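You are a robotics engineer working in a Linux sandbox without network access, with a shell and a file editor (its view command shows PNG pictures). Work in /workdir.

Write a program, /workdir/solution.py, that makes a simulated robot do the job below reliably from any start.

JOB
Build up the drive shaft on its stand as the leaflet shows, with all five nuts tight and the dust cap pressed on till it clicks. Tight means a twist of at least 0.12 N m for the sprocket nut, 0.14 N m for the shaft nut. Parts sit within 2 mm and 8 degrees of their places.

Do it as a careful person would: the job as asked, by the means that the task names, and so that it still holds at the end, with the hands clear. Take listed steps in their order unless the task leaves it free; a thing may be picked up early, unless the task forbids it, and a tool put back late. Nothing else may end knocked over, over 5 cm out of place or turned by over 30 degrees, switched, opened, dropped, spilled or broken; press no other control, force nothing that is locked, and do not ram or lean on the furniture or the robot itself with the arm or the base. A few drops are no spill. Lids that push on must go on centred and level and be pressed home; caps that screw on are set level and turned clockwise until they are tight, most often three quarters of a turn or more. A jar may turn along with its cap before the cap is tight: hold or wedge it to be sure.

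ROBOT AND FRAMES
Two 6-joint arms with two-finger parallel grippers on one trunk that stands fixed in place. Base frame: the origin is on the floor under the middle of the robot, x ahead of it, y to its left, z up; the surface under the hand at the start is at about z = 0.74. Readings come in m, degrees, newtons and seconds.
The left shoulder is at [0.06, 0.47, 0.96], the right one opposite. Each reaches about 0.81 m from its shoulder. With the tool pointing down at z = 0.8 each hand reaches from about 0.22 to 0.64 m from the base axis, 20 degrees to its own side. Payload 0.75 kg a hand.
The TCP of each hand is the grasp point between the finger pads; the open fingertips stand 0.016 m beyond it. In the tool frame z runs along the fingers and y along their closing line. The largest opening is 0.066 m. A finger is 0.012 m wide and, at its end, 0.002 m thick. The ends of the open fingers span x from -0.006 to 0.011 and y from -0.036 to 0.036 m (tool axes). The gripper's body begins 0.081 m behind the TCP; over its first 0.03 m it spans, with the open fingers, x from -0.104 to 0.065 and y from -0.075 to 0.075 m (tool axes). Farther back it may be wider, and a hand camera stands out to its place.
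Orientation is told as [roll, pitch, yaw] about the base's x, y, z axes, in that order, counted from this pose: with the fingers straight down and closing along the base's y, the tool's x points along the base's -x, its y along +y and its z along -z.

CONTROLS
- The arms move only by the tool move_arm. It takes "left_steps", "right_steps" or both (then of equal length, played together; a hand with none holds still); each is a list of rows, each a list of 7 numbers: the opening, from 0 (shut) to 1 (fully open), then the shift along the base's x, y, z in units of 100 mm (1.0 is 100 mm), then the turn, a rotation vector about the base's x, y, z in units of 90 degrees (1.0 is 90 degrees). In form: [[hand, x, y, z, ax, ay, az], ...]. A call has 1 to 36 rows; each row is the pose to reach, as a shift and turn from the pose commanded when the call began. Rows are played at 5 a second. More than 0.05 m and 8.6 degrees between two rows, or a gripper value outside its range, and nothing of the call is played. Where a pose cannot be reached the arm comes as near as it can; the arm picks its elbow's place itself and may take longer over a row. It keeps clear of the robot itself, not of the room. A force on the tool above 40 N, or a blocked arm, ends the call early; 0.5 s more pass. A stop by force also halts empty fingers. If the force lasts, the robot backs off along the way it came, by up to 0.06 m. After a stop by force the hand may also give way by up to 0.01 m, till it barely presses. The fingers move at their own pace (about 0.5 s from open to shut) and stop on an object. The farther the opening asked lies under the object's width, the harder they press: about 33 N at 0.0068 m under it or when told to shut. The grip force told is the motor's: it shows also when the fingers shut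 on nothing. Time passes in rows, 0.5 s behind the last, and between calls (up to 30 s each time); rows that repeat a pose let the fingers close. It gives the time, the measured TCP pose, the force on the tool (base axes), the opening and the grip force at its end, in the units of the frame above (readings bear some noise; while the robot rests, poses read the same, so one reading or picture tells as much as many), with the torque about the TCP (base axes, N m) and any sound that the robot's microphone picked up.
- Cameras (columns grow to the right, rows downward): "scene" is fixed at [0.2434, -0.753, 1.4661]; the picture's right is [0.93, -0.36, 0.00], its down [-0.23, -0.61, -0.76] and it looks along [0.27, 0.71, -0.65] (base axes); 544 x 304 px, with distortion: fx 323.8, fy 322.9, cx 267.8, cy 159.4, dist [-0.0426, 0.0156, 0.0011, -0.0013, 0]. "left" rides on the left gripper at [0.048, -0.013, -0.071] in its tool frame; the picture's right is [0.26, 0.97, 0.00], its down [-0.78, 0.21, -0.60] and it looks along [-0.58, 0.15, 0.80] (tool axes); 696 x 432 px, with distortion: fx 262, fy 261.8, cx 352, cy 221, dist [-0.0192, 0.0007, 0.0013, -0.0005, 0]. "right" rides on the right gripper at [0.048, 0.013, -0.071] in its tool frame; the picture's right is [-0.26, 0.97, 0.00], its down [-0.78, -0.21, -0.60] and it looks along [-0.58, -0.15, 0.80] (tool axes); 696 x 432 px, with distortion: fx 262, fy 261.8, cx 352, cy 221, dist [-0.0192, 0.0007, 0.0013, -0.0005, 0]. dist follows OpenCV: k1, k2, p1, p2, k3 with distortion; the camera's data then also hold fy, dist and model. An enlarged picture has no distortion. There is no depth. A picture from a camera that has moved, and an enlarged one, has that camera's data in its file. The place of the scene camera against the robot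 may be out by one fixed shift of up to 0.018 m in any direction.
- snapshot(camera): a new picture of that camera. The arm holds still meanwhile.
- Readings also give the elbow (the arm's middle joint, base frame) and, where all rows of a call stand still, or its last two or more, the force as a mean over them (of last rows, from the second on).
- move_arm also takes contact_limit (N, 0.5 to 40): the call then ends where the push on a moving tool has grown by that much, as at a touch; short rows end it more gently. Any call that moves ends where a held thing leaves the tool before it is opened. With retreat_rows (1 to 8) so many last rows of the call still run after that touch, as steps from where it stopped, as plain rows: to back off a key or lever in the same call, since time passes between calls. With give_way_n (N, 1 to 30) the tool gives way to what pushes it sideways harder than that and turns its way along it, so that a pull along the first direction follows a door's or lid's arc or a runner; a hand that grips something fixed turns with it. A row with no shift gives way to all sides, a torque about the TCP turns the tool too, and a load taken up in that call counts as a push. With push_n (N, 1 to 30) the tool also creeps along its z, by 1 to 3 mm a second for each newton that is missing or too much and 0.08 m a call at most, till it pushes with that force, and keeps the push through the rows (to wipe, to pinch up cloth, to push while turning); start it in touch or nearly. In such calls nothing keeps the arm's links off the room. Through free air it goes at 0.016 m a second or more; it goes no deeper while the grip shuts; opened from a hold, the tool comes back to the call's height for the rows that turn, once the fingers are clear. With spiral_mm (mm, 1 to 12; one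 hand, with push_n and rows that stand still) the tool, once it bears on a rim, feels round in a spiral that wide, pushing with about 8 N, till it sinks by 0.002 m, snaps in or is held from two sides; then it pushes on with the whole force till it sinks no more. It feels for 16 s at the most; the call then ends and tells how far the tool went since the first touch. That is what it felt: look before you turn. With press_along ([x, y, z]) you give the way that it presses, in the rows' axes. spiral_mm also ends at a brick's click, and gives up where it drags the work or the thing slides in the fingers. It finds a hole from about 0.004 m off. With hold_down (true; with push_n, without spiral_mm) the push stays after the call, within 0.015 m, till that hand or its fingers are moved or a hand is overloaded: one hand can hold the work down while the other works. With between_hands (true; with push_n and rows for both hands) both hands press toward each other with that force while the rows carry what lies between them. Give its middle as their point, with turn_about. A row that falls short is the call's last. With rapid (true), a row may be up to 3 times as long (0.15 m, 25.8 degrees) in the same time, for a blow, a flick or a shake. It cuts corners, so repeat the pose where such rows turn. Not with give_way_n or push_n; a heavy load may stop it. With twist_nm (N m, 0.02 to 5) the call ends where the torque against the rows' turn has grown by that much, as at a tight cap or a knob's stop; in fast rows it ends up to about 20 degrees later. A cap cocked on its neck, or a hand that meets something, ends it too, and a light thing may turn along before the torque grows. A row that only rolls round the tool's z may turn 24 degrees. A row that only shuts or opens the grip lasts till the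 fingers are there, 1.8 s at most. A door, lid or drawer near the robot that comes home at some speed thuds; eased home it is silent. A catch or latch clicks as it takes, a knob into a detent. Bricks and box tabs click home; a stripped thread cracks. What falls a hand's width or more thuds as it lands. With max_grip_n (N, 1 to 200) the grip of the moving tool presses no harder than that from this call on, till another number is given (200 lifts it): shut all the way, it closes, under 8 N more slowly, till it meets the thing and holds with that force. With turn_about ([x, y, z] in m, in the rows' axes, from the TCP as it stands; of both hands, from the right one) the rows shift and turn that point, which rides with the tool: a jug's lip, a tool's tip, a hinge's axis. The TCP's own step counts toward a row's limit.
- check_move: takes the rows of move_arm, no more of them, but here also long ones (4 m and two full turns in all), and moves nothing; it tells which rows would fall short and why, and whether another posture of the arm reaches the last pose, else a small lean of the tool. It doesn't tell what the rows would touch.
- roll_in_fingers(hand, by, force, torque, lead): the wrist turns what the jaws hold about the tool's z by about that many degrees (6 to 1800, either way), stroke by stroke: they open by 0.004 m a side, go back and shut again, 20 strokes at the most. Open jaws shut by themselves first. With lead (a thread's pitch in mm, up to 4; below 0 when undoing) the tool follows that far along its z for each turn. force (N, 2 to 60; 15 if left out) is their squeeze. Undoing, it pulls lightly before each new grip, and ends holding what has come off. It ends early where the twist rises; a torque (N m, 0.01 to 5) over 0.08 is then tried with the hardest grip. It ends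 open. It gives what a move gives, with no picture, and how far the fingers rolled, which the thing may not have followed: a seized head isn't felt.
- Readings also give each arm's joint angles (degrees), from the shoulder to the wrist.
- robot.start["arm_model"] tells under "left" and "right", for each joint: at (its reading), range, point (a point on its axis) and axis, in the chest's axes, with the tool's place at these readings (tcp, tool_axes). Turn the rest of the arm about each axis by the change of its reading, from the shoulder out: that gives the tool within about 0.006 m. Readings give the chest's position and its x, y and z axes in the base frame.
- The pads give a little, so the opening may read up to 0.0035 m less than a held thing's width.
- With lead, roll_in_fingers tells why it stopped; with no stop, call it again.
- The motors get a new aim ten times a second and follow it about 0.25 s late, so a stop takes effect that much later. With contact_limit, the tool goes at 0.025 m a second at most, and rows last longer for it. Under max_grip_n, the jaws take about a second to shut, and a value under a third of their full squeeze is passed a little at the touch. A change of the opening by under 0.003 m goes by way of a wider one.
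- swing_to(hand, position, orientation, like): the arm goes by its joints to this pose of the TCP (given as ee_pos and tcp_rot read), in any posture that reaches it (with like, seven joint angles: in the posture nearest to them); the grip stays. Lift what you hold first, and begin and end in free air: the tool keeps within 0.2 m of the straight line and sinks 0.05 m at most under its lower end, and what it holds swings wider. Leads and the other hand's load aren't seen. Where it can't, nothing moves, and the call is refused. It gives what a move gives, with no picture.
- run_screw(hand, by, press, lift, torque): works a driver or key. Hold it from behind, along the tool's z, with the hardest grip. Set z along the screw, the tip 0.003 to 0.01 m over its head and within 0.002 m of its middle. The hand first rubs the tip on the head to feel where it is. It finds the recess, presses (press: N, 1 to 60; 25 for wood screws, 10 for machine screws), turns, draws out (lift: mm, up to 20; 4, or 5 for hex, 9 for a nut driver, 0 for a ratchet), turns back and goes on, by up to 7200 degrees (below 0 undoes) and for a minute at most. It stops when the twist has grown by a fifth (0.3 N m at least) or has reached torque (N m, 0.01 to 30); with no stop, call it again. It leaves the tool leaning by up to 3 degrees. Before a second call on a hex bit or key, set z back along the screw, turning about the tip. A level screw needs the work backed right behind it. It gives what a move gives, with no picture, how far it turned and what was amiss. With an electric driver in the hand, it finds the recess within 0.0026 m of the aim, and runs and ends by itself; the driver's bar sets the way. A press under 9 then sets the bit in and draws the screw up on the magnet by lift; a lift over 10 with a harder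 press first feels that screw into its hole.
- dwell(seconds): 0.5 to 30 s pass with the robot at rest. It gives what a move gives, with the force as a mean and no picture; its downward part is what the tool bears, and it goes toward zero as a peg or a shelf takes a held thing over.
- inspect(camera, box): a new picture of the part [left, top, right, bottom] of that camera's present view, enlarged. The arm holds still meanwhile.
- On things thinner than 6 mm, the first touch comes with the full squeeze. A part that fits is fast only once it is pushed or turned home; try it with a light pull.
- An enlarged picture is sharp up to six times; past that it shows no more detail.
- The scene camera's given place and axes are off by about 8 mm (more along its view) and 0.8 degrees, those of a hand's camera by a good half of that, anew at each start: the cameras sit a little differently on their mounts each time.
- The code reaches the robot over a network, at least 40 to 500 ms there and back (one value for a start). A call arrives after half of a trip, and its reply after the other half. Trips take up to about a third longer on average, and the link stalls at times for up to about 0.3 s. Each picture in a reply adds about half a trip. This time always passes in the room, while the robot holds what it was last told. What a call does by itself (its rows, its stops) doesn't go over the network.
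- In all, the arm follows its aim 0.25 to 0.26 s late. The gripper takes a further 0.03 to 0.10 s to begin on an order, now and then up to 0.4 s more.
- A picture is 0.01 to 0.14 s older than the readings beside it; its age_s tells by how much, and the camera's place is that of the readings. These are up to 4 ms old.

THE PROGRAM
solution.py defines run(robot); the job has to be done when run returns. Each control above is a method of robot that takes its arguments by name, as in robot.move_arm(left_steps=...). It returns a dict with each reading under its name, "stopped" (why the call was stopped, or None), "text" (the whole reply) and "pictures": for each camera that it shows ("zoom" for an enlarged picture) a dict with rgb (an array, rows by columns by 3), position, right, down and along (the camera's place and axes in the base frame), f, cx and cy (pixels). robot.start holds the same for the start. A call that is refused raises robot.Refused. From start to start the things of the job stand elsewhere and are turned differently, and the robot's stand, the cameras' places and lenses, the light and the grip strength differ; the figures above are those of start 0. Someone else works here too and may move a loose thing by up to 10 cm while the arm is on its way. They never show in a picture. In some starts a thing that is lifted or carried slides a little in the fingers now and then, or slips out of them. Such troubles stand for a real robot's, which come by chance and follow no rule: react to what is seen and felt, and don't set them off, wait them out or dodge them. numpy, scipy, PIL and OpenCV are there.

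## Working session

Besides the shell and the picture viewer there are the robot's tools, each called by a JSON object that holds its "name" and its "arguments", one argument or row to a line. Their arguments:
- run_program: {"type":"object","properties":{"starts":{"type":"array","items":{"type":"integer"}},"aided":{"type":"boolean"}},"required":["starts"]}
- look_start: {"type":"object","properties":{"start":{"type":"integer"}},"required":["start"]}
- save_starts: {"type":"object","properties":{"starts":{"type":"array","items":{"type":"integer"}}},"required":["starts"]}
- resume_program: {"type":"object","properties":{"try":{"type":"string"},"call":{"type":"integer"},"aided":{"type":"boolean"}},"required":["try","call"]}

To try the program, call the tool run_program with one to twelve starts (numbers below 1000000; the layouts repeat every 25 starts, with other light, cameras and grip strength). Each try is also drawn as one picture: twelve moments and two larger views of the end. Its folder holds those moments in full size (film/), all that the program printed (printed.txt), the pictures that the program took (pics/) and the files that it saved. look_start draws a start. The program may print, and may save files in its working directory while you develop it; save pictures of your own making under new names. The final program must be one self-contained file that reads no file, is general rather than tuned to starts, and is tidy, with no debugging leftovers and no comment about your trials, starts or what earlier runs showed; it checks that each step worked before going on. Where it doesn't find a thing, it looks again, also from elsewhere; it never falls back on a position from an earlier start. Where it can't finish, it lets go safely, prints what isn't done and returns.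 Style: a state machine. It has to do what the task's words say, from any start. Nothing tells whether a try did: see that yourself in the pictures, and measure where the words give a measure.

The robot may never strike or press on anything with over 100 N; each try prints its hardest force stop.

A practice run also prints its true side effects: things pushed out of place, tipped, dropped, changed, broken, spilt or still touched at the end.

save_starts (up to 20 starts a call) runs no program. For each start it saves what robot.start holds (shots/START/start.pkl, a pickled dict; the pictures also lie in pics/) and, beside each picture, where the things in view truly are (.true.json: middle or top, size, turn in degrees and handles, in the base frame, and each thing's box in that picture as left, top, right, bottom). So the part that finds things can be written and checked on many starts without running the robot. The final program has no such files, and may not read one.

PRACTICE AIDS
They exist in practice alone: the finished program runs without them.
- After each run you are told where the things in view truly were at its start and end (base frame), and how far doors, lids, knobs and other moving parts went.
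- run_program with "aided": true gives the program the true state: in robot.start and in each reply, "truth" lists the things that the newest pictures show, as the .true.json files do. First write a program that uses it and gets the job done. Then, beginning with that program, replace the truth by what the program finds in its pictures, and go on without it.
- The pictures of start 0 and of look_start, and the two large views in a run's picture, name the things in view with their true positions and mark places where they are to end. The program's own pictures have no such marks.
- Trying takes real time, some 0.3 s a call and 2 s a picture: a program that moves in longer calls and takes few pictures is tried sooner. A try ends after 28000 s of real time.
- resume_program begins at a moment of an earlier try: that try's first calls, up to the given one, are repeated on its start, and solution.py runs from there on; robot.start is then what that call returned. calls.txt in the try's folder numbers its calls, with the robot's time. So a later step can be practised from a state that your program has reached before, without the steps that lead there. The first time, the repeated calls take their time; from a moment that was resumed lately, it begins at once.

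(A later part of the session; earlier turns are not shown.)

```bash
cd /workdir; cat src/a_geom.py src/b_model.py src/c_parts.py
```

```text
import itertools
import math

import cv2
import numpy as np
from scipy import ndimage
from scipy.optimize import least_squares
from scipy.sparse.csgraph import dijkstra
from scipy.spatial import ConvexHull
from scipy.spatial.transform import Rotation

MM = 0.001
DEG = math.pi / 180
UP = np.array([0.0, 0.0, 1.0])


# ----------------------------------------------------------------------------
# Geometry: poses are 4 x 4 matrices, lengths in metres, angles in radians
# ----------------------------------------------------------------------------

def pose(R=None, p=(0, 0, 0)):
    T = np.eye(4)
    if R is not None:
        T[:3, :3] = R
    T[:3, 3] = p
    return T


def inv(T):
    return pose(T[:3, :3].T, -T[:3, :3].T @ T[:3, 3])


def carry(T, points):
    return np.asarray(points) @ T[:3, :3].T + T[:3, 3]


def turn(vector):
    return cv2.Rodrigues(np.array(vector, float))[0]


def turn_vector(R):
    return Rotation.from_matrix(R).as_rotvec()


def turn_z(angle):
    return turn([0, 0, angle])


def unit(v):
    return v / np.maximum(np.linalg.norm(v, axis=-1, keepdims=True), 1e-12)


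def norm(v):
    return float(np.linalg.norm(v))


def wrap(angle, period=2 * math.pi):
    return (angle + period / 2) % period - period / 2


def angle_between(a, b):
    return math.atan2(norm(np.cross(a, b)), float(np.dot(a, b)))


def swing(a, b):
    """The least rotation that takes direction a to direction b."""
    axis = np.cross(a, b)
    if norm(axis) < 1e-9:
        axis = np.cross(a, [0.6, 0.8, 0.0])
    return turn(unit(axis) * angle_between(a, b))


def heading(v):
    return math.atan2(v[1], v[0])


def along(azimuth):
    return np.array([math.cos(azimuth), math.sin(azimuth), 0.0])


def nudged(T, step):
    """T shifted by step[:3] and turned about its own origin by step[3:] (outer axes)."""
    return pose(turn(step[3:]) @ T[:3, :3], T[:3, 3] + step[:3])


def shifted(T, shift):
    return pose(T[:3, :3], T[:3, 3] + shift)


def difference(T, origin):
    """The step that nudges origin into T."""
    return np.r_[T[:3, 3] - origin[:3, 3], turn_vector(T[:3, :3] @ origin[:3, :3].T)]


def turned_about(T, point, vector):
    R = turn(vector)
    return pose(R @ T[:3, :3], point + R @ (T[:3, 3] - point))


def skew(v):
    return np.array([[0, -v[2], v[1]], [v[2], 0, -v[0]], [-v[1], v[0], 0]])


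# ----------------------------------------------------------------------------
# Shape models: the edges a camera can see and the solids that hide them
# ----------------------------------------------------------------------------

class Convex:
    """Half-spaces n.x <= d (rows n, d), cut by an upright cylinder (x, y, radius) if one is given."""

    def __init__(self, planes=(), drum=None):
        self.planes = np.array(planes, float).reshape(-1, 4)
        self.drum = drum

    def span(self, start, ray, margin):
        """Where each line start + s * ray enters and leaves the body grown by margin."""
        enter, leave = np.full(len(start), -1e9), np.full(len(start), 1e9)
        if len(self.planes):
            room = self.planes[:, 3] + margin - start @ self.planes[:, :3].T
            rate = ray @ self.planes[:, :3].T
            rate[np.abs(rate) < 1e-12] = 1e-12
            enter = np.where(rate < 0, room / rate, -1e9).max(1)
            leave = np.where(rate > 0, room / rate, 1e9).min(1)
        if self.drum is not None:
            offset = start[:, :2] - self.drum[:2]
            a = (ray[:, :2] ** 2).sum(1) + 1e-14
            b = (offset * ray[:, :2]).sum(1)
            square = b * b - a * ((offset ** 2).sum(1) - (self.drum[2] + margin) ** 2)
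            root = np.sqrt(np.maximum(square, 0))
            enter = np.where(square > 0, np.maximum(enter, (-b - root) / a), 1e9)
            leave = np.minimum(leave, (-b + root) / a)
        return enter, leave


class Outline:
    """A convex cross-section in mm: a circle, a polygon given by its flats, or a circle with flats."""

    def __init__(self, radius=None, flats=(), at=(0, 0)):
        self.radius, self.flats, self.at = radius, list(flats), np.array(at, float)

    def grown(self, by):
        radius = None if self.radius is None else self.radius + by
        return Outline(radius, [(a, d + by) for a, d in self.flats], self.at)

    def corners(self):
        if self.radius is not None:
            spread = [(a, math.acos(d / self.radius)) for a, d in self.flats]
            return np.array([self.radius * along(a + s * w)[:2] for a, w in spread for s in (-1, 1)]
                            ).reshape(-1, 2) + self.at
        pairs = zip(self.flats, self.flats[1:] + self.flats[:1])
        return np.array([np.linalg.solve([along(a)[:2], along(b)[:2]], [d, e])
                         for (a, d), (b, e) in pairs]) + self.at

    def arc_at(self, angles):
        """Which of these directions lead to the round part of the outline."""
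        keep = np.ones(np.shape(angles), bool)
        for a, d in self.flats:
            keep &= self.radius * np.cos(angles - a) < d
        return keep

    def bounds(self):
        """Radius and half widths along x and y of what lies about the outline's own middle."""
        if self.radius is not None:
            return [self.radius] * 3
        corners = self.corners() - self.at
        return [np.linalg.norm(corners, axis=1).max(), *np.abs(corners).max(0)]

    def convex(self, low=None, high=None):
        planes = [[*along(a), (d + along(a)[:2] @ self.at) * MM] for a, d in self.flats]
        if low is not None:
            planes += [[0, 0, -1, -low * MM], [0, 0, 1, high * MM]]
        return Convex(planes, None if self.radius is None else np.r_[self.at, self.radius] * MM)


def hexagon(across_flats):
    return Outline(flats=[(k * math.pi / 3, across_flats / 2) for k in range(6)])


def two_flats(diameter, across_flats):
    return Outline(diameter / 2, [(0, across_flats / 2), (math.pi, across_flats / 2)])


def rectangle(x, y):
    return Outline(flats=[(k * math.pi / 2, (x, y)[k % 2] / 2) for k in range(4)])


class Shape:
    """Built in mm about an upright z axis; kept in metres."""

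    def __init__(self, spacing=1.8):
        self.spacing = spacing
        self.points, self.tangents = np.zeros((0, 3)), np.zeros((0, 3))
        self.walls, self.solids, self.hulls = [], [], []

    def add(self, points, tangents):
        self.points = np.vstack([self.points, np.asarray(points) * MM])
        self.tangents = np.vstack([self.tangents, unit(np.asarray(tangents, float))])
        self.middle = (self.points.min(0) + self.points.max(0)) / 2
        self.extent = np.linalg.norm(self.points - self.middle, axis=1).max() + self.spacing * MM

    def line(self, a, b, count=None):
        a, b = np.array(a, float), np.array(b, float)
        count = count or int(np.clip(norm(b - a) / self.spacing, 2, 24))
        self.add(a + np.outer((np.arange(count) + 0.5) / count, b - a), np.tile(b - a, (count, 1)))

    def rim(self, outline, z):
        corners = [[*c, z] for c in outline.corners()]
        if outline.radius is None:
            sides = zip(corners, corners[1:] + corners[:1])
        else:
            sides = zip(corners[::2], corners[1::2])
            count = int(np.clip(2 * math.pi * outline.radius / self.spacing, 10, 60))
            a = (np.arange(count) + 0.5) * 2 * math.pi / count
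            a = a[outline.arc_at(a)]
            ring = outline.at + outline.radius * np.c_[np.cos(a), np.sin(a)]
            self.add(np.c_[ring, np.full(len(a), z)], np.c_[-np.sin(a), np.cos(a), 0 * a])
        for a, b in sides:
            self.line(a, b)

    def wall(self, outline, low, high):
        for corner in outline.corners():
            self.line([*corner, low], [*corner, high])
        if outline.radius is not None:
            count = int(np.clip((high - low) / self.spacing, 2, 24))
            self.walls.append((outline, low + (high - low) * (np.arange(count) + 0.5) / count))

    def solid(self, outline, low, high, bore=None):
        self.solids.append((outline.convex(low, high), bore and bore.convex()))
        self.hulls.append((pose(None, np.r_[outline.at, (low + high) / 2] * MM),
                           np.r_[outline.bounds(), (high - low) / 2] * MM))

    def block(self, outline, low, high, bore=None, bevel=0.0, under=0.0):
        """An upright prism with its top and bottom outer edges bevelled; the bore's rims are not added."""
        self.wall(outline, low + under, high - bevel)
        self.solid(outline, low + under, high - bevel, bore)
        self.rim(outline, high - bevel)
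        self.rim(outline, low + under)
        if bevel:
            self.rim(outline.grown(-bevel), high)
            self.solid(outline.grown(-bevel), high - bevel, high, bore)
        if under:
            self.rim(outline.grown(-under), low)
            self.solid(outline.grown(-under), low, low + under, bore)

    def mouth(self, bore, z, sink=0.0):
        """The rims where a bore opens at height z; sink is its countersink, below zero at a bottom face."""
        self.rim(bore.grown(abs(sink)), z)
        if sink:
            self.rim(bore, z - sink)

    def edges(self, eye):
        """Edge points and their directions, with the round walls' silhouettes as seen from eye."""
        points, tangents = [self.points], [self.tangents]
        for outline, heights in self.walls:
            offset = eye[:2] / MM - outline.at
            spread = math.acos(min(outline.radius / max(norm(offset), 1e-6), 1))
            for a in heading(offset) + np.array([-spread, spread]):
                if spread > 0 and outline.arc_at(a):
                    side = outline.at + outline.radius * along(a)[:2]
                    points.append(np.c_[np.tile(side, (len(heights), 1)), heights] * MM)
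                    tangents.append(np.tile(UP, (len(heights), 1)))
        return np.vstack(points), np.vstack(tangents)

    def hides(self, points, eye, margin=-0.08 * MM):
        hidden = np.zeros(len(points), bool)
        ray = eye - points
        for body, bore in self.solids:
            enter, leave = body.span(points, ray, margin)
            enter, leave = np.maximum(enter, 0), np.minimum(leave, 1)
            hit = leave > enter
            if bore is not None and hit.any():
                first, last = bore.span(points, ray, -margin)
                hit &= (first > enter) | (last < leave)
            hidden |= hit
        return hidden


# ----------------------------------------------------------------------------
# The parts of the drive shaft (mm; each stands on z = 0, its axis along z)
# ----------------------------------------------------------------------------

def ring_shape(radius, height, bore, bevel, sink, spacing=1.8):
    shape, hole = Shape(spacing), Outline(bore)
    shape.block(Outline(radius), 0, height, hole, bevel, bevel)
    shape.mouth(hole, height, sink)
    shape.mouth(hole, 0, -sink)
    return shape


def bearing_shape():
    shape = ring_shape(20, 12, 8.8, 0.5, 0.6, 2.5)
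    for radius, z in itertools.product((11.5, 17.1), (0, 12)):
        shape.rim(Outline(radius), z)
    shape.rim(Outline(16.4), 11.6)
    return shape


def clamp_shape():
    shape, hole = Shape(2.2), Outline(9.0)
    shape.block(Outline(22), 0, 3, hole)
    shape.block(Outline(12.8), 3, 12, hole)
    shape.mouth(hole, 12, 0.8)
    shape.mouth(hole, 0)
    return shape


def around(radius, count, first=0.0):
    return [radius * along(first + 2 * math.pi * k / count)[:2] for k in range(count)]


def hub_shape(radius, pin_circle, pin_radius, pin_top, pin_bevel):
    shape, hole = Shape(2.2), two_flats(17.4, 14.5)
    shape.block(Outline(radius), 0, 7, hole, 0.5, 0.5)
    shape.block(Outline(14), 7, 22, hole, 1.0)
    shape.mouth(hole, 22)
    shape.mouth(hole, 0)
    for at in around(pin_circle, 4):
        shape.block(Outline(pin_radius, at=at), 7, pin_top, None, pin_bevel)
    return shape


def wheel_shape(holes, bevel):
    shape, hole = Shape(2.8), Outline(14.3)
    shape.block(Outline(23), 3, 15, hole, bevel)
    shape.mouth(hole, 15, bevel)
    shape.mouth(hole, 0)
    for radius, at in holes:
        shape.rim(Outline(radius, at=at), 3)
    return shape


def disc_shape():
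    vents = around(47.1, 12) + around(54.2, 12, 15 * DEG)
    shape = wheel_shape([(3.45, at) for at in around(31, 4)] + [(2.15, at) for at in vents], 0.55)
    shape.block(Outline(60), 0, 3, Outline(14.3))
    return shape


def sprocket_shape():
    shape = wheel_shape([(4.45, at) for at in around(38, 4) + around(41, 4, 45 * DEG)], 0.0)
    shape.solid(Outline(55), 0, 3, Outline(14.3))
    pitch = 2 * math.pi / 56
    for gap, side in itertools.product(np.arange(56) * pitch, (-1, 1)):
        shape.line(54.9 * along(gap + side * 0.11 * pitch) + 3 * UP,
                   58.6 * along(gap + side * 0.44 * pitch) + 3 * UP, 1)
    return shape


def nut_shape(across_flats, height, bore, collar=0.0):
    shape, hole = Shape(1.5), Outline(bore)
    shape.block(hexagon(across_flats), collar, height, hole)
    if collar:
        shape.block(Outline(9), 0, collar, hole)
    shape.mouth(hole, height)
    shape.mouth(hole, 0)
    return shape


def cap_shape():
    shape = Shape(1.5)
    shape.block(Outline(14), 0, 17.8)
    shape.wall(Outline(13.6), 17.8, 21.1)
    shape.rim(Outline(13.6), 21.1)
    shape.solid(Outline(13.6), 17.8, 21.1)
    shape.solid(Outline(9.4), 21.1, 22.2)
    shape.mouth(Outline(12), 0)
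    return shape


def plate_shape():
    shape = Shape(3.0)
    shape.block(rectangle(119.8, 149.6), 4.7, 16.0)
    shape.block(Outline(21.7), 16.0, 23.6)
    shape.block(Outline(11.6), 23.6, 27.8)
    return shape


def shaft_shape():
    shape, bar, thread = Shape(1.5), two_flats(16.7, 13.7), Outline(5.2)
    shape.wall(bar, 29, 125)
    shape.wall(bar, 125, 152.5)
    shape.solid(bar, 27.8, 152.8)
    shape.rim(bar, 152.8)
    shape.rim(bar.grown(-1.7), 155.1)
    shape.solid(bar.grown(-1.7), 152.8, 155.1)
    shape.wall(thread, 156, 175.5)
    shape.solid(thread, 155.1, 176.2)
    shape.rim(Outline(4.7), 176.2)
    return shape


def stick_shape():
    shape = Shape()
    shape.block(rectangle(40, 6), 0, 8)
    return shape


def finger_shape(side):
    """A wedge that ends at z = 0, its gripping edge on y = 0."""
    shape, mirror = Shape(), np.array([1, side, 1])
    tip = np.array([[5, -0.12, 0], [-5, -0.12, 0], [5, 1.54, 0], [-5, 1.54, 0]]) * mirror
    back = np.array([[12.5, 3.93, -40], [-19.6, 3.93, -40], [12.7, 19.2, -40], [-19.6, 19.2, -40]]) * mirror
    shape.line(tip[0], tip[1], 8)
    shape.line(tip[0], tip[2], 2)
    for k in range(3):
        shape.line(tip[k], back[k], 20)
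    for x in (2.9, -9.6):
        shape.line(np.array([-1.3, 1.67, -17.7]) * mirror, np.array([x, 3.93, -40]) * mirror, 8)
    faces = ConvexHull(np.vstack([tip, tip + 1.9 * (back - tip)]) * MM).equations
    shape.solids.append((Convex(np.unique(faces.round(7), axis=0) * [1, 1, 1, -1]), None))
    shape.extent *= 2.5
    return shape
```

```bash
cd /workdir; cat src/d_fit.py src/e_kin.py
```

```text
# ----------------------------------------------------------------------------
# Pictures, and fitting shapes to the edges in them
# ----------------------------------------------------------------------------

class Frame:
    """A pose to be fitted, with what is known of it beforehand (shift and turn, outer axes)."""

    def __init__(self, T, shift=0.0, tilt=0.0, spin=None, height=None):
        self.T = T.copy()
        self.loosen(shift, tilt, spin, height)

    def loosen(self, shift=0.0, tilt=0.0, spin=None, height=None):
        self.prior = self.T.copy()
        spread = np.array([shift, shift, shift if height is None else height,
                           tilt, tilt, tilt if spin is None else spin])
        self.free = bool(spread.any())
        self.weight = np.diag(1 / np.maximum(spread, 1e-6) ** 2)
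        self.covariance = np.diag(spread ** 2)


class Body:
    """A shape that rides on a frame. One that is not matched only hides others, by its margin."""

    def __init__(self, shape, frame, offset=None, matched=True, margin=-0.08 * MM):
        self.shape, self.frame, self.matched, self.margin = shape, frame, matched, margin
        self.offset = np.eye(4) if offset is None else offset

    @property
    def T(self):
        return self.frame.T @ self.offset


class View:
    """A picture whose camera (axes right, down, along) rides on a frame."""

    def __init__(self, picture, frame, offset=None):
        self.rgb = np.ascontiguousarray(picture["rgb"])
        self.frame = frame
        self.offset = np.eye(4) if offset is None else offset
        self.f = np.array([picture["f"], picture.get("fy", picture["f"])], float)
        self.centre = np.array([picture["cx"], picture["cy"]], float)
        self.dist = np.array(picture.get("dist", np.zeros(5)), float)
        self.size = np.array(self.rgb.shape[1::-1])
        self.tensors = {}

    @property
    def T(self):
        return self.frame.T @ self.offset

    def distortion(self, xy):
        k1, k2, p1, p2, k3 = self.dist
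        x, y = xy[..., 0], xy[..., 1]
        r2 = np.minimum(x * x + y * y, 4)
        bend = r2 * (k1 + r2 * (k2 + r2 * k3))
        return np.stack([x * bend + 2 * p1 * x * y + p2 * (r2 + 2 * x * x),
                         y * bend + 2 * p2 * x * y + p1 * (r2 + 2 * y * y)], -1)

    def project(self, points):
        local = carry(inv(self.T), points)
        xy = local[..., :2] / np.maximum(local[..., 2:], 1e-3)
        if self.dist.any():
            xy = xy + self.distortion(xy)
        return xy * self.f + self.centre

    def rays(self, pixels):
        seen = xy = (np.asarray(pixels, float) - self.centre) / self.f
        for _ in range(4):
            xy = seen - self.distortion(xy)
        return unit(np.concatenate([xy, np.ones_like(xy[..., :1])], -1)) @ self.T[:3, :3].T

    def on_level(self, pixels, height):
        rays, eye = self.rays(pixels), self.T[:3, 3]
        return eye + rays * (height - eye[2]) / np.minimum(rays[..., 2:], -1e-3)

    def inside(self, pixels, border=3):
        return ((pixels > border) & (pixels < self.size - 1 - border)).all(-1)

    def scale_at(self, point):
        """Pixels to the metre at this point."""
        return self.f[0] / max(carry(inv(self.T), point)[2], 0.02)

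    def sample(self, image, pixels):
        grid = np.asarray(pixels, np.float32).reshape(len(pixels), -1, 2)
        return cv2.remap(image, grid, None, cv2.INTER_LINEAR, borderMode=cv2.BORDER_REPLICATE)

    def tensor(self, blur):
        """Products of the colour gradients (xx, xy, yy), in units of the picture's grain."""
        if blur not in self.tensors:
            image = cv2.GaussianBlur(np.log(self.rgb.astype(np.float32) + 30), (0, 0), blur)
            gx, gy = (cv2.Scharr(image, cv2.CV_32F, *order, scale=blur / 32) for order in ((1, 0), (0, 1)))
            tensor = np.dstack([(gx * gx).sum(2), (gx * gy).sum(2), (gy * gy).sum(2)])
            grain = np.percentile((tensor[..., 0] + tensor[..., 2])[::4, ::4], 40)
            self.tensors[blur] = tensor / (4 * grain + 0.008 ** 2)
        return self.tensors[blur]

    def edge_strength(self, pixels, normals, blur):
        """How strong an edge runs across each normal; pixels is (points, samples, 2)."""
        xx, xy, yy = np.moveaxis(self.sample(self.tensor(blur), pixels), -1, 0)
        nx, ny = normals[:, :1], normals[:, 1:]
        across = nx * nx * xx + 2 * nx * ny * xy + ny * ny * yy
        return np.sqrt(np.maximum(across - 4 * (xx + yy - across), 0))


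def in_sight(points, eye, bodies):
    """Which points no body hides from the eye."""
    keep = np.ones(len(points), bool)
    rays = unit(points - eye)
    for body in bodies:
        T = body.T
        offset = carry(T, body.shape.middle) - eye
        near = keep & (np.linalg.norm(np.cross(rays, offset), axis=1) < body.shape.extent + 2 * MM)
        if near.any():
            back = inv(T)
            keep[near] = ~body.shape.hides(carry(back, points[near]), carry(back, eye), body.margin)
    return keep


def visible_edges(view, body, bodies):
    """A body's edge points that the view can see: points, pixels, picture normals, gradients."""
    camera, T = view.T, body.T
    eye = camera[:3, 3]
    points, tangents = body.shape.edges(carry(inv(T), eye))
    points, tangents = carry(T, points), tangents @ T[:3, :3].T
    keep = view.inside(view.project(points)) & ((points - eye) @ camera[:3, 2] > 0.02)
    keep &= np.abs((unit(points - eye) * tangents).sum(1)) < 0.98
    keep[keep] = in_sight(points[keep], eye, bodies)
    points, tangents = points[keep], tangents[keep]
    pixels = view.project(points)
    run = unit(view.project(points + 1e-4 * tangents) - pixels)
    normals = np.c_[-run[:, 1], run[:, 0]]
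    local = carry(inv(camera), points)
    scaled = normals * view.f
    gradient = np.c_[scaled, -(scaled * local[:, :2]).sum(1) / local[:, 2]] / local[:, 2:]
    return points, pixels, normals, gradient @ camera[:3, :3].T


def edges_across(view, pixels, normals, reach, count=5):
    """The strongest edges within reach pixels along each normal: their offsets and strengths (0 to 1)."""
    blur = 0.8 if reach < 9 else 1.3 if reach < 25 else 2.2
    stride = 0.5 if reach < 9 else 1.0
    steps = np.arange(-math.ceil(reach) - 1, math.ceil(reach) + 1.1, stride)
    grid = pixels[:, None] + normals[:, None] * steps[None, :, None]
    profile = view.edge_strength(grid, normals, blur) * view.inside(grid, 1)
    before, here, after = profile[:, :-2], profile[:, 1:-1], profile[:, 2:]
    peaks = np.where((here > before) & (here >= after), here, 0)
    places = steps[1:-1] + stride * 0.5 * (before - after) / np.minimum(before - 2 * here + after, -1e-6)
    best = np.argsort(-peaks, 1)[:, :count]
    strength = np.take_along_axis(peaks, best, 1)
    return np.take_along_axis(places, best, 1), strength ** 2 / (strength ** 2 + 3 * strength + 2)


def pose_jacobian(points, gradient, frame):
    return np.c_[gradient, np.cross(points - frame.T[:3, 3], gradient)]


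def fit(views, bodies, reaches, ties=()):
    """Moves the free frames till the bodies' edges lie on the pictures' edges.

    One round is made for each reach (how far to search, in metres at the body). A tie
    (frame, other, relative pose, spreads) holds two frames softly together.
    """
    frames = list({id(x.frame): x.frame for x in [*views, *bodies] if x.frame.free}.values())
    slot = {id(frame): slice(6 * k, 6 * k + 6) for k, frame in enumerate(frames)}
    size = 6 * len(frames)
    for reach in reaches:
        rows = []
        for view, body in itertools.product(views, bodies):
            if not body.matched or not (body.frame.free or view.frame.free) or body.frame is view.frame:
                continue
            points, pixels, normals, gradient = visible_edges(view, body, bodies)
            if len(points) == 0:
                continue
            scale = view.scale_at(points.mean(0))
            span = float(np.clip(reach * scale, 2.5, 70))
            J = np.zeros((len(points), size))
            for frame, sign in ((body.frame, 1), (view.frame, -1)):
                if frame.free:
                    J[:, slot[id(frame)]] += sign * pose_jacobian(points, gradient, frame)
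            floor = max(0.6, 0.07 * MM * scale)
            rows.append((J, *edges_across(view, pixels, normals, span),
                         np.tile([span, floor], (len(points), 1))))
        if not rows:
            return
        J, places, strength, widths = (np.vstack(column) for column in zip(*rows))
        prior, pull = prior_terms(frames, slot, ties)
        step = np.zeros(size)
        for share in np.geomspace(0.45, 0.16, 7):
            width = np.maximum(widths[:, :1] * share, widths[:, 1:])
            match = strength * np.exp(-0.5 * ((places - (J @ step)[:, None]) / width) ** 2)
            match /= (match.sum(1, keepdims=True) + 0.12) * (2.0 * width) ** 2
            information = prior + J.T @ (J * match.sum(1, keepdims=True))
            step = np.linalg.solve(information, pull + J.T @ (match * places).sum(1))
        covariance = np.linalg.inv(information)
        for frame in frames:
            where = slot[id(frame)]
            frame.T, frame.covariance = nudged(frame.T, step[where]), covariance[where, where]


def prior_terms(frames, slot, ties):
    size = 6 * len(frames)
    prior, pull = np.zeros((size, size)), np.zeros(size)
    for frame in frames:
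        where = slot[id(frame)]
        prior[where, where] = frame.weight
        pull[where] = frame.weight @ difference(frame.prior, frame.T)
    for frame, other, relative, spread in ties:
        wanted = other.T @ relative
        axes = np.kron(np.eye(2), other.T[:3, :3].T)
        J = np.zeros((6, size))
        if frame.free:
            J[:, slot[id(frame)]] = np.eye(6)
        if other.free:
            J[:, slot[id(other)]] = -np.eye(6)
            J[:3, slot[id(other)]][:, 3:] = skew(wanted[:3, 3] - other.T[:3, 3])
        J = axes @ J / np.asarray(spread)[:, None]
        prior += J.T @ J
        pull += J.T @ (axes @ difference(wanted, frame.T) / spread)
    return prior, pull


def agreement(views, body, bodies, tolerance=0.2 * MM):
    """How well a body's visible edges are borne out (0 to 1), and how many points say so."""
    marks = [np.zeros(0)]
    for view in views:
        points, pixels, normals, _ = visible_edges(view, body, bodies)
        if len(points):
            width = max(0.9, tolerance * view.scale_at(points.mean(0)))
            places, strength = edges_across(view, pixels, normals, min(3 * width, 8.9))
            marks.append((strength * np.exp(-0.5 * (places / width) ** 2)).max(1))
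    marks = np.concatenate(marks)
    return float(marks.sum() / (len(marks) + 5)), len(marks)


# ----------------------------------------------------------------------------
# Arm kinematics. A hand's frame lies between its fingertips, with the tool's axes
# ----------------------------------------------------------------------------

SIDES = {"left": 1, "right": -1}
UPPER_ARM, FOREARM, WRIST, ELBOW_SET = 0.3059, 0.3, 0.1997, 11.25 * DEG
LOWEST = np.array([-175, -104, 13, -175, -105, -175]) * DEG
HIGHEST = np.array([175, 70, 178, 175, 126, 175]) * DEG
EASY_LOWEST = np.array([-160, -90, 32, -160, 14, -165]) * DEG
EASY_HIGHEST = np.array([160, 66, 150, 160, 118, 165]) * DEG
TCP_TO_HAND = pose(None, [0.0034, 0, 0.018])
TOOL_DOWN = np.diag([-1.0, 1.0, -1.0])


def shoulder(hand):
    return np.array([0.06, 0.47 * SIDES[hand], 0.96])


def turn_y(angle):
    return turn([0, angle, 0])


def chain(hand, q):
    """The hand's pose at these joint angles, and a point on each joint's axis with its direction."""
    waist = turn_z(q[0])
    forearm = waist @ turn_y(q[1] + q[2])
    rolled = forearm @ turn_z(q[3])
    R = rolled @ turn_y(q[4]) @ turn_z(q[5])
    base = shoulder(hand)
    elbow = base + UPPER_ARM * (waist @ turn_y(q[1] + ELBOW_SET))[:, 2]
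    wrist = elbow + FOREARM * forearm[:, 2]
    points = np.array([base, base, elbow, wrist, wrist, wrist])
    axes = np.array([UP, waist[:, 1], waist[:, 1], forearm[:, 2], rolled[:, 1], R[:, 2]])
    return pose(R, wrist + WRIST * R[:, 2]) @ TCP_TO_HAND, points, axes


def jacobian(hand, q):
    T, points, axes = chain(hand, q)
    return np.vstack([np.cross(axes, T[:3, 3] - points).T, axes.T])


def solve_joints(hand, T):
    """Joint angles that put the hand at T with the wrist bent forward; None where there are none."""
    T = T @ inv(TCP_TO_HAND)
    wrist = T[:3, 3] - WRIST * T[:3, 2] - shoulder(hand)
    bend = (wrist @ wrist - UPPER_ARM ** 2 - FOREARM ** 2) / (2 * UPPER_ARM * FOREARM)
    if abs(bend) >= 1:
        return None
    bend = math.acos(bend)
    lean = math.atan2(norm(wrist[:2]), wrist[2])
    lean -= math.atan2(FOREARM * math.sin(bend), UPPER_ARM + FOREARM * math.cos(bend))
    R = (turn_z(heading(wrist)) @ turn_y(lean + bend)).T @ T[:3, :3]
    q = np.array([heading(wrist), lean - ELBOW_SET, bend + ELBOW_SET,
                  heading(R[:2, 2]), math.acos(min(R[2, 2], 1)), heading(R[2, :2] * [-1, 1])])
    return q if (q > LOWEST).all() and (q < HIGHEST).all() else None


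def read_joints(reply, hand):
    side = -SIDES[hand]
    return np.delete(reply[hand + "_joint angles"], 2) * DEG * [side, 1, 1, side, 1, side]


def read_hand(reply, hand):
    R = Rotation.from_euler("xyz", reply[hand + "_tcp_rot"], degrees=True).as_matrix()
    return pose(R @ TOOL_DOWN, reply[hand + "_ee_pos"]) @ TCP_TO_HAND


def read_camera(picture):
    u, _, v = np.linalg.svd(np.array([picture["right"], picture["down"], picture["along"]], float).T)
    return pose(u @ v, picture["position"])


def nominal_mount(hand):
    """The pose of the hand's camera in the hand's frame, as the robot tells it."""
    side = SIDES[hand]
    right, ahead = np.array([0.256 * side, 0.9667, 0]), np.array([-0.577, 0.1527 * side, 0.8024])
    return inv(TCP_TO_HAND) @ read_camera({"position": [0.048, -0.0129 * side, -0.0704],
                                           "right": right, "down": np.cross(ahead, right), "along": ahead})


class ArmModel:
    """Where a hand truly is at given readings: errors of the joints' zeros, the base and the tool."""

    SPREAD = np.r_[np.array([1.5, 1.0, 1.0, 3.5, 1.7, 4.0]) * DEG,
                   [2 * MM] * 3, [0.2 * DEG] * 3, [1.5 * MM] * 3, [0.35 * DEG] * 3]

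    def __init__(self, hand, errors=np.zeros(18)):
        self.hand, self.errors, self.zeros = hand, errors, errors[:6]
        self.base = shifted(turned_about(np.eye(4), shoulder(hand), errors[9:12]), errors[6:9])
        self.tool = nudged(np.eye(4), errors[12:])

    def hand_at(self, q):
        return self.base @ chain(self.hand, q + self.zeros)[0] @ self.tool

    def joints_for(self, T):
        q = solve_joints(self.hand, inv(self.base) @ T @ inv(self.tool))
        return None if q is None else q - self.zeros

    def easy_joints(self, T):
        """Joint angles for T that keep away from the stretched elbow, the straight wrist and the stops."""
        q = self.joints_for(T)
        return q if q is not None and (q > EASY_LOWEST).all() and (q < EASY_HIGHEST).all() else None
```

```bash
cd /workdir; cat src/f_arm.py src/g_stand.py
```

```text
# ----------------------------------------------------------------------------
# Driving an arm. Each joint sticks within a band, so its aim has to lead it
# ----------------------------------------------------------------------------

STICKING = np.array([0.2, 0.8, 0.33, 0.12, 0.12, 0.08]) * DEG
STIFFNESS = np.array([43, 265, 227, 78, 37, 10.4])
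FULL_OPENING = 66 * MM
FINGERS = {side: finger_shape(side) for side in (-1, 1)}


class Trouble(Exception):
    """A step did not work; the state machine decides what comes next."""


class Arm:
    def __init__(self, robot, hand):
        self.robot, self.hand, self.model = robot, hand, ArmModel(hand)
        self.mount = self.told_mount = nominal_mount(hand)
        self.first_picture = robot.start["pictures"][hand]
        self.note(robot.start)
        self.aim = self.q.copy()
        self.lead = np.array([-STICKING, STICKING])
        self.way = np.zeros(6)
        self.opening = 1.0
        self.held, self.hold = None, None

    def note(self, reply):
        self.reply, self.q = reply, read_joints(reply, self.hand)
        self.refine(read_hand(reply, self.hand))
        self.gap = reply[self.hand + "_finger_gap"]
        self.squeeze = reply[self.hand + "_grasp_force"]
        self.force = np.array(reply.get(self.hand + "_mean force", reply[self.hand + "_ft_force"]))
        self.torque = np.array(reply[self.hand + "_wrist_torque"])
        self.heard = str(reply.get("heard") or "")

    def refine(self, told):
        """The joint angles are told coarsely; a told pose of the hand gives them more finely."""
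        J = jacobian(self.hand, self.q) * np.array([1, 1, 1, 0.3, 0.3, 0.3])[:, None]
        miss = difference(told, chain(self.hand, self.q)[0]) * [1, 1, 1, 0.3, 0.3, 0.3]
        self.q = self.q + np.linalg.solve(J.T @ J + 1e-5 * np.eye(6), J.T @ miss)

    @property
    def T(self):
        return self.model.hand_at(self.q)

    def joints_for(self, T):
        q = self.model.joints_for(T)
        if q is None:
            raise Trouble(f"the {self.hand} arm cannot reach {T[:3, 3].round(3)}")
        return q

    def leading(self, way):
        return self.lead.mean(0) + way * (self.lead[1] - self.lead[0]) / 2

    def send(self, aims, openings=None, **options):
        """Plays joint aims as rows; tells why the robot stopped early, if it did."""
        openings = [self.opening] * len(aims) if openings is None else openings
        steps, last = [], self.aim
        for aim, opening in zip(aims, openings):
            size = difference(self.tool_pose(aim), self.tool_pose(last)) / (3 if options.get("rapid") else 1)
            count = math.ceil(max(norm(size[:3]) / 0.046, norm(size[3:]) / (8.2 * DEG), 1))
            steps += [(last + (aim - last) * (k + 1) / count, opening) for k in range(count)]
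            last = aim
        for first in range(0, len(steps), 36):
            origin, part = self.tool_pose(self.aim), steps[first:first + 36]
            rows = [[float(opening), *(difference(self.tool_pose(aim), origin) * ([10] * 3 + [2 / math.pi] * 3))]
                    for aim, opening in part]
            self.note(self.robot.move_arm(**{self.hand + "_steps": rows}, **options))
            self.aim, self.opening = part[-1]
            if self.reply["stopped"]:
                self.way = np.zeros(6)
                self.aim = self.q + self.leading(self.way)
                return self.reply["stopped"]
        return None

    def tool_pose(self, q):
        return chain(self.hand, q)[0] @ inv(TCP_TO_HAND)

    def follow(self, path, learn=True, **options):
        """Moves through these joint angles, one a row, and learns from where the joints come to rest."""
        path, start, before = np.array(path), self.q, self.way.copy()
        aims = []
        for k, q in enumerate(path):
            ahead = path[min(k + 2, len(path) - 1)] - (path[k - 1] if k else start)
            self.way = np.where(np.abs(ahead) > 0.025 * DEG, np.sign(ahead), self.way)
            if k == 0 and (self.way != before)[:3].any() and np.abs(path[-1] - start).max() < 15 * DEG:
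                aims.append(start + self.leading(0.8 * self.way))
            aims.append(q + self.leading(self.way))
        asked = path[-1] - start
        self.way = np.where(np.abs(asked) > 0.025 * DEG, self.way, 0.5 * self.way)
        aims[-1] = path[-1] + self.leading(self.way)
        stopped = self.send(aims, **options)
        if learn and not stopped:
            self.learn(asked, path[-1] - self.q, before)
        return stopped

    def cycle(self, rows, **options):
        """Plays rows of joint angles and finger gaps; where a row repeats the angles only the fingers move."""
        aims, last = [], self.q
        for q, _ in rows:
            if aims and np.array_equal(q, last):
                aims.append(aims[-1])
                continue
            self.way = np.where(np.abs(q - last) > 0.025 * DEG, np.sign(q - last), self.way)
            aims.append(q + self.leading(self.way))
            last = q
        return self.send(aims, [gap / FULL_OPENING for _, gap in rows], **options)

    def learn(self, asked, missing, before):
        size = np.abs(asked).max()
        for j in np.flatnonzero(np.abs(self.way) == 1):
            change = float(np.clip(missing[j], -2.5 * DEG, 2.5 * DEG))
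            if size < 2 * DEG and abs(change) < 0.3 * DEG:
                change *= 0.55
            self.lead[:, j] += change
            if size < 3 * DEG and self.way[j] != before[j] and j < 3:
                width = np.clip(self.lead[1, j] - self.lead[0, j] + 0.6 * change * self.way[j],
                                1.2 * STICKING[j], 3 * STICKING[j])
                side = int(self.way[j] > 0)
                self.lead[1 - side, j] = self.lead[side, j] - width * self.way[j]

    def straight(self, T, pace=0.025, start=None):
        """The joint angles along a straight way to T, gentle at both ends; pace is the longest step."""
        start = self.T if start is None else start
        step = difference(T, start)
        shares = eased(max(norm(step[:3]) / pace, norm(step[3:]) / (6.5 * DEG)))
        return [self.joints_for(nudged(start, share * step)) for share in shares]

    def sweep(self, corners):
        """The joint angles along turns of all joints from corner to corner."""
        path, start = [], self.q
        for q in corners:
            size = difference(chain(self.hand, q)[0], chain(self.hand, start)[0])
            rows = max(norm(size[:3]) / 0.04, norm(size[3:]) / (8 * DEG), np.abs(q - start).max() / (12 * DEG))
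            path += [start + share * (q - start) for share in eased(rows)]
            start = q
        return path

    def move(self, T, pace=0.025, within=None, **options):
        stopped = self.follow(self.straight(T, pace), **options)
        if within and not stopped:
            self.settle(T, within)
        return stopped

    def settle(self, T, within):
        """Corrects till the hand rests near T, mostly by the joints that stick least.

        within gives the leeway in mm: across the fingers, along their closing line and in height.
        """
        level = turn_z(math.pi / 2 - heading(T[:, 1]))
        weight = np.kron(np.eye(2), level) / np.r_[np.array(within) * MM, [0.6 * DEG] * 3][:, None]
        for _ in range(6):
            miss = weight @ difference(T, self.T)
            if np.abs(miss).max() < 1:
                return True
            J = weight @ jacobian(self.hand, self.q + self.model.zeros)
            options = []
            for held in ([], [1], [2], [1, 2]):
                free = [j for j in range(6) if j not in held]
                step = np.zeros(6)
                step[free] = np.linalg.solve(J[:, free].T @ J[:, free] + np.eye(len(free)) / (2 * DEG) ** 2,
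                                             J[:, free].T @ miss)
                turning_back = sum(step[j] * self.way[j] < 0 for j in (1, 2))
                options.append((norm(miss - J @ step) ** 2 + 0.1 * len(free) + 0.25 * turning_back, step))
            if self.follow([self.q + min(options, key=lambda option: option[0])[1]]):
                break
        return False

    def push(self, force, T):
        """Aims past T so that the soft joints bear down on what the hand touches with this force."""
        q = self.joints_for(T)
        strain = jacobian(self.hand, q + self.model.zeros)[2] * -force / STIFFNESS
        self.way = np.where(np.abs(strain) > 0.3 * DEG, np.sign(strain), self.way)
        aim = q + strain + self.leading(self.way)
        return self.send([self.aim + share * (aim - self.aim) for share in (0.3, 0.7, 1, 1, 1)])

    def set_gap(self, gap, **options):
        opening = float(np.clip(gap / FULL_OPENING, 0, 1))
        self.send([self.aim] * 2, [opening] * 2, **options)

    def rest(self, seconds):
        self.note(self.robot.dwell(seconds=seconds))

    def fingers(self, frame, matched=False, gap=None):
        return [Body(shape, frame, pose(None, [0, side * (gap or self.gap) / 2, 0]), matched,
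                     -0.2 * MM if matched else 0.5 * MM) for side, shape in FINGERS.items()]

    def window(self, T, centre, radius):
        """The camera's view with the hand at T, and the box in it that holds this sphere."""
        wide = View(self.first_picture, Frame(T), self.mount)
        middle = wide.project(centre)
        oblique = 1 + 0.6 * norm((middle - wide.centre) / wide.f) ** 2
        half = np.clip(radius * wide.scale_at(centre) * oblique / (wide.size[1] / 2), 1 / 6, 1) * wide.size / 2
        middle = np.clip(middle, half, wide.size - half)
        return wide, np.r_[middle - half, middle + half].round()

    def look(self, centre=None, radius=None):
        """A picture from the hand's camera, enlarged about a sphere if one is given; its frame is the hand's."""
        if centre is None:
            picture = dict(self.robot.snapshot(camera=self.hand)["pictures"][self.hand])
            picture.update(cx=picture["cx"] - 0.5, cy=picture["cy"] - 0.5)
        else:
            box = self.window(self.T, centre, radius)[1]
            picture = self.robot.inspect(camera=self.hand, box=[int(x) for x in box])["pictures"]["zoom"]
        self.refine(read_camera(picture) @ inv(self.told_mount))
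        view = View(picture, Frame(self.T), self.mount)
        view.arm, view.q, view.fingers, view.picture = self, self.q, self.fingers(view.frame), picture
        return view

    def measure_mount(self):
        """Finds how the camera sits on the hand from the look of the fingers."""
        self.set_gap(0.6 * FULL_OPENING)
        view = self.look(self.T[:3, 3], 0.034)
        fingers = self.fingers(Frame(np.eye(4)), matched=True)
        view.offset, results = np.eye(4), []
        for shift in itertools.product((-4 * MM, 4 * MM), repeat=3):
            view.frame = Frame(self.told_mount, 5 * MM, 0.35 * DEG)
            view.frame.T = shifted(self.told_mount, shift)
            fit([view], fingers, np.array([6, 4, 2, 1, 0.5]) * MM)
            results.append((np.mean([agreement([view], body, fingers)[0] for body in fingers]), view.frame.T))
        score, mount = max(results, key=lambda result: result[0])
        self.set_gap(FULL_OPENING)
        if score > 0.45:
            self.mount = mount
        return score > 0.45


def eased(rows):
    """Shares of a way, one a row, for so many full steps and a gentle start and end."""
    count = max(1, math.ceil(rows + min(rows, 2.0) * 0.75))
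    speeds = np.minimum(np.minimum(np.arange(count), np.arange(count)[::-1]) + 1.0, 2.5)
    return np.cumsum(speeds) / speeds.sum()


def hand_pose(place, azimuth, lean=0.0):
    """The fingers point down, leaned out toward azimuth, and close across that direction."""
    return pose(turn_z(azimuth) @ turn_y(-lean) @ TOOL_DOWN, place)


def viewing_pose(arm, target, azimuth, dip, distance, roll=0.0, raised=0.0):
    """A pose of the hand whose camera sees target from this direction, raised above the picture's middle."""
    R = hand_pose(target, azimuth, 55 * DEG - dip + raised)[:3, :3] @ turn_z(roll)
    eye = target - distance * (along(azimuth) * math.cos(dip) - UP * math.sin(dip))
    return pose(R, eye - R @ arm.mount[:3, 3])


# ----------------------------------------------------------------------------
# The stand, which also serves as the gauge on which both arms are calibrated
# ----------------------------------------------------------------------------

TABLE_TOP, MAT_TOP = 0.740, 0.751
PLATE, SHAFT = plate_shape(), shaft_shape()


def plan_view(view, low, high, height, cell):
    """The picture laid flat on a level: its colours, which cells it shows, and the cells' places."""
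    x, y = np.meshgrid(np.arange(low[0], high[0], cell), np.arange(low[1], high[1], cell), indexing="ij")
    places = np.dstack([x, y, np.full(x.shape, height)])
    pixels = view.project(places)
    ahead = (places - view.T[:3, 3]) @ view.T[:3, 2] > 0.05
    return view.sample(view.rgb, pixels).astype(np.float32), view.inside(pixels) & ahead, places


def spot_plate(view):
    """Where the picture shows a blue patch of the plate's size."""
    cell = 4 * MM
    colours, shown, places = plan_view(view, (0.25, -0.35), (0.8, 0.4), MAT_TOP + 16 * MM, cell)
    red, green, blue = np.moveaxis(colours, -1, 0)
    bluish = (shown & (blue > 1.12 * green) & (blue > 1.45 * red)).astype(np.float32)
    inner = cv2.blur(bluish, (round(0.15 / cell), round(0.12 / cell)))
    outer = cv2.blur(bluish, (round(0.21 / cell), round(0.18 / cell)))
    score = cv2.GaussianBlur(1.5 * inner - outer, (0, 0), 2)
    return places[np.unravel_index(score.argmax(), score.shape)] * [1, 1, 0] + MAT_TOP * UP


class Stand:
    """The stand's pose (its foot on the mat), and the hands' poses as sighted against it."""

    def __init__(self, arms):
        self.arms, self.T, self.flats, self.sightings = arms, None, 0.0, []

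    def bodies(self, frame=None):
        frame = frame or Frame(self.T)
        return [Body(PLATE, frame), Body(SHAFT, frame, pose(turn_z(self.flats)))]

    def point(self, height):
        return self.T[:3, 3] + height * UP

    def sight(self, view, doubt, guess=None):
        """Fits the view to the stand; doubt is how far off the stand may appear. Tells the agreement."""
        stand, hand = self.T if guess is None else guess, view.frame.T
        centre = stand[:3, 3] + 0.03 * UP
        results = []
        for spin in (0, -1, 1) if doubt > 10 * MM else (0,):
            frame = Frame(pose(stand[:3, :3], centre), doubt, doubt / 0.25)
            frame.T = nudged(frame.T, np.array([0, 0, 0, 0, 0, spin * doubt / 0.25]))
            plate, shaft = (Body(b.shape, frame, pose(None, -0.03 * UP) @ b.offset) for b in self.bodies(frame))
            bodies = [plate, shaft, *view.fingers]
            shaft.matched = False
            fit([view], bodies, np.geomspace(max(doubt, 4 * MM), 2 * MM, 5))
            shaft.matched = True
            fit([view], bodies, np.array([6, 3, 1.5, 0.8, 0.8]) * MM)
            results.append((min(agreement([view], body, bodies, 0.4 * MM)[0] for body in (plate, shaft)), frame))
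        score, frame = max(results, key=lambda result: result[0])
        if score > 0.25:
            seen = frame.T @ pose(None, -0.03 * UP)
            self.T = pose(turn_z(heading(seen[:, 0])), [*seen[:2, 3], MAT_TOP]) if self.T is None else self.T
            lever = np.eye(6)
            lever[:3, 3:] = -skew(hand[:3, 3] - frame.T[:3, 3])
            covariance = 2 * lever @ frame.covariance @ lever.T + np.diag([0.4 * MM] * 3 + [0.1 * DEG] * 3) ** 2
            self.sightings.append((view.arm, view.q, inv(seen) @ hand, np.linalg.inv(np.linalg.cholesky(covariance))))
            self.calibrate()
        return score

    def calibrate(self):
        """Finds the arms' errors and the stand's place that explain all sightings best."""
        arms = list(self.arms.values())

        def unpack(x):
            models = {arm: ArmModel(arm.hand, x[18 * k:18 * k + 18] * ArmModel.SPREAD) for k, arm in enumerate(arms)}
            return models, pose(turn_z(x[-1] * 5 * DEG), [*x[-3:-1] * 0.1, MAT_TOP])

        def misses(x):
            models, stand = unpack(x)
            rows = [weight @ difference(stand @ seen, models[arm].hand_at(q))
                    for arm, q, seen, weight in self.sightings]
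            return np.concatenate([row / (1 + row @ row / 25) ** 0.25 for row in rows] + [x[:-3], 0.2 * x[-1:]])

        x = np.r_[np.concatenate([arm.model.errors / ArmModel.SPREAD for arm in arms]),
                  self.T[:2, 3] / 0.1, heading(self.T[:, 0]) / (5 * DEG)]
        models, self.T = unpack(least_squares(misses, x, max_nfev=8, ftol=1e-3).x)
        for arm in arms:
            arm.model = models[arm]
```

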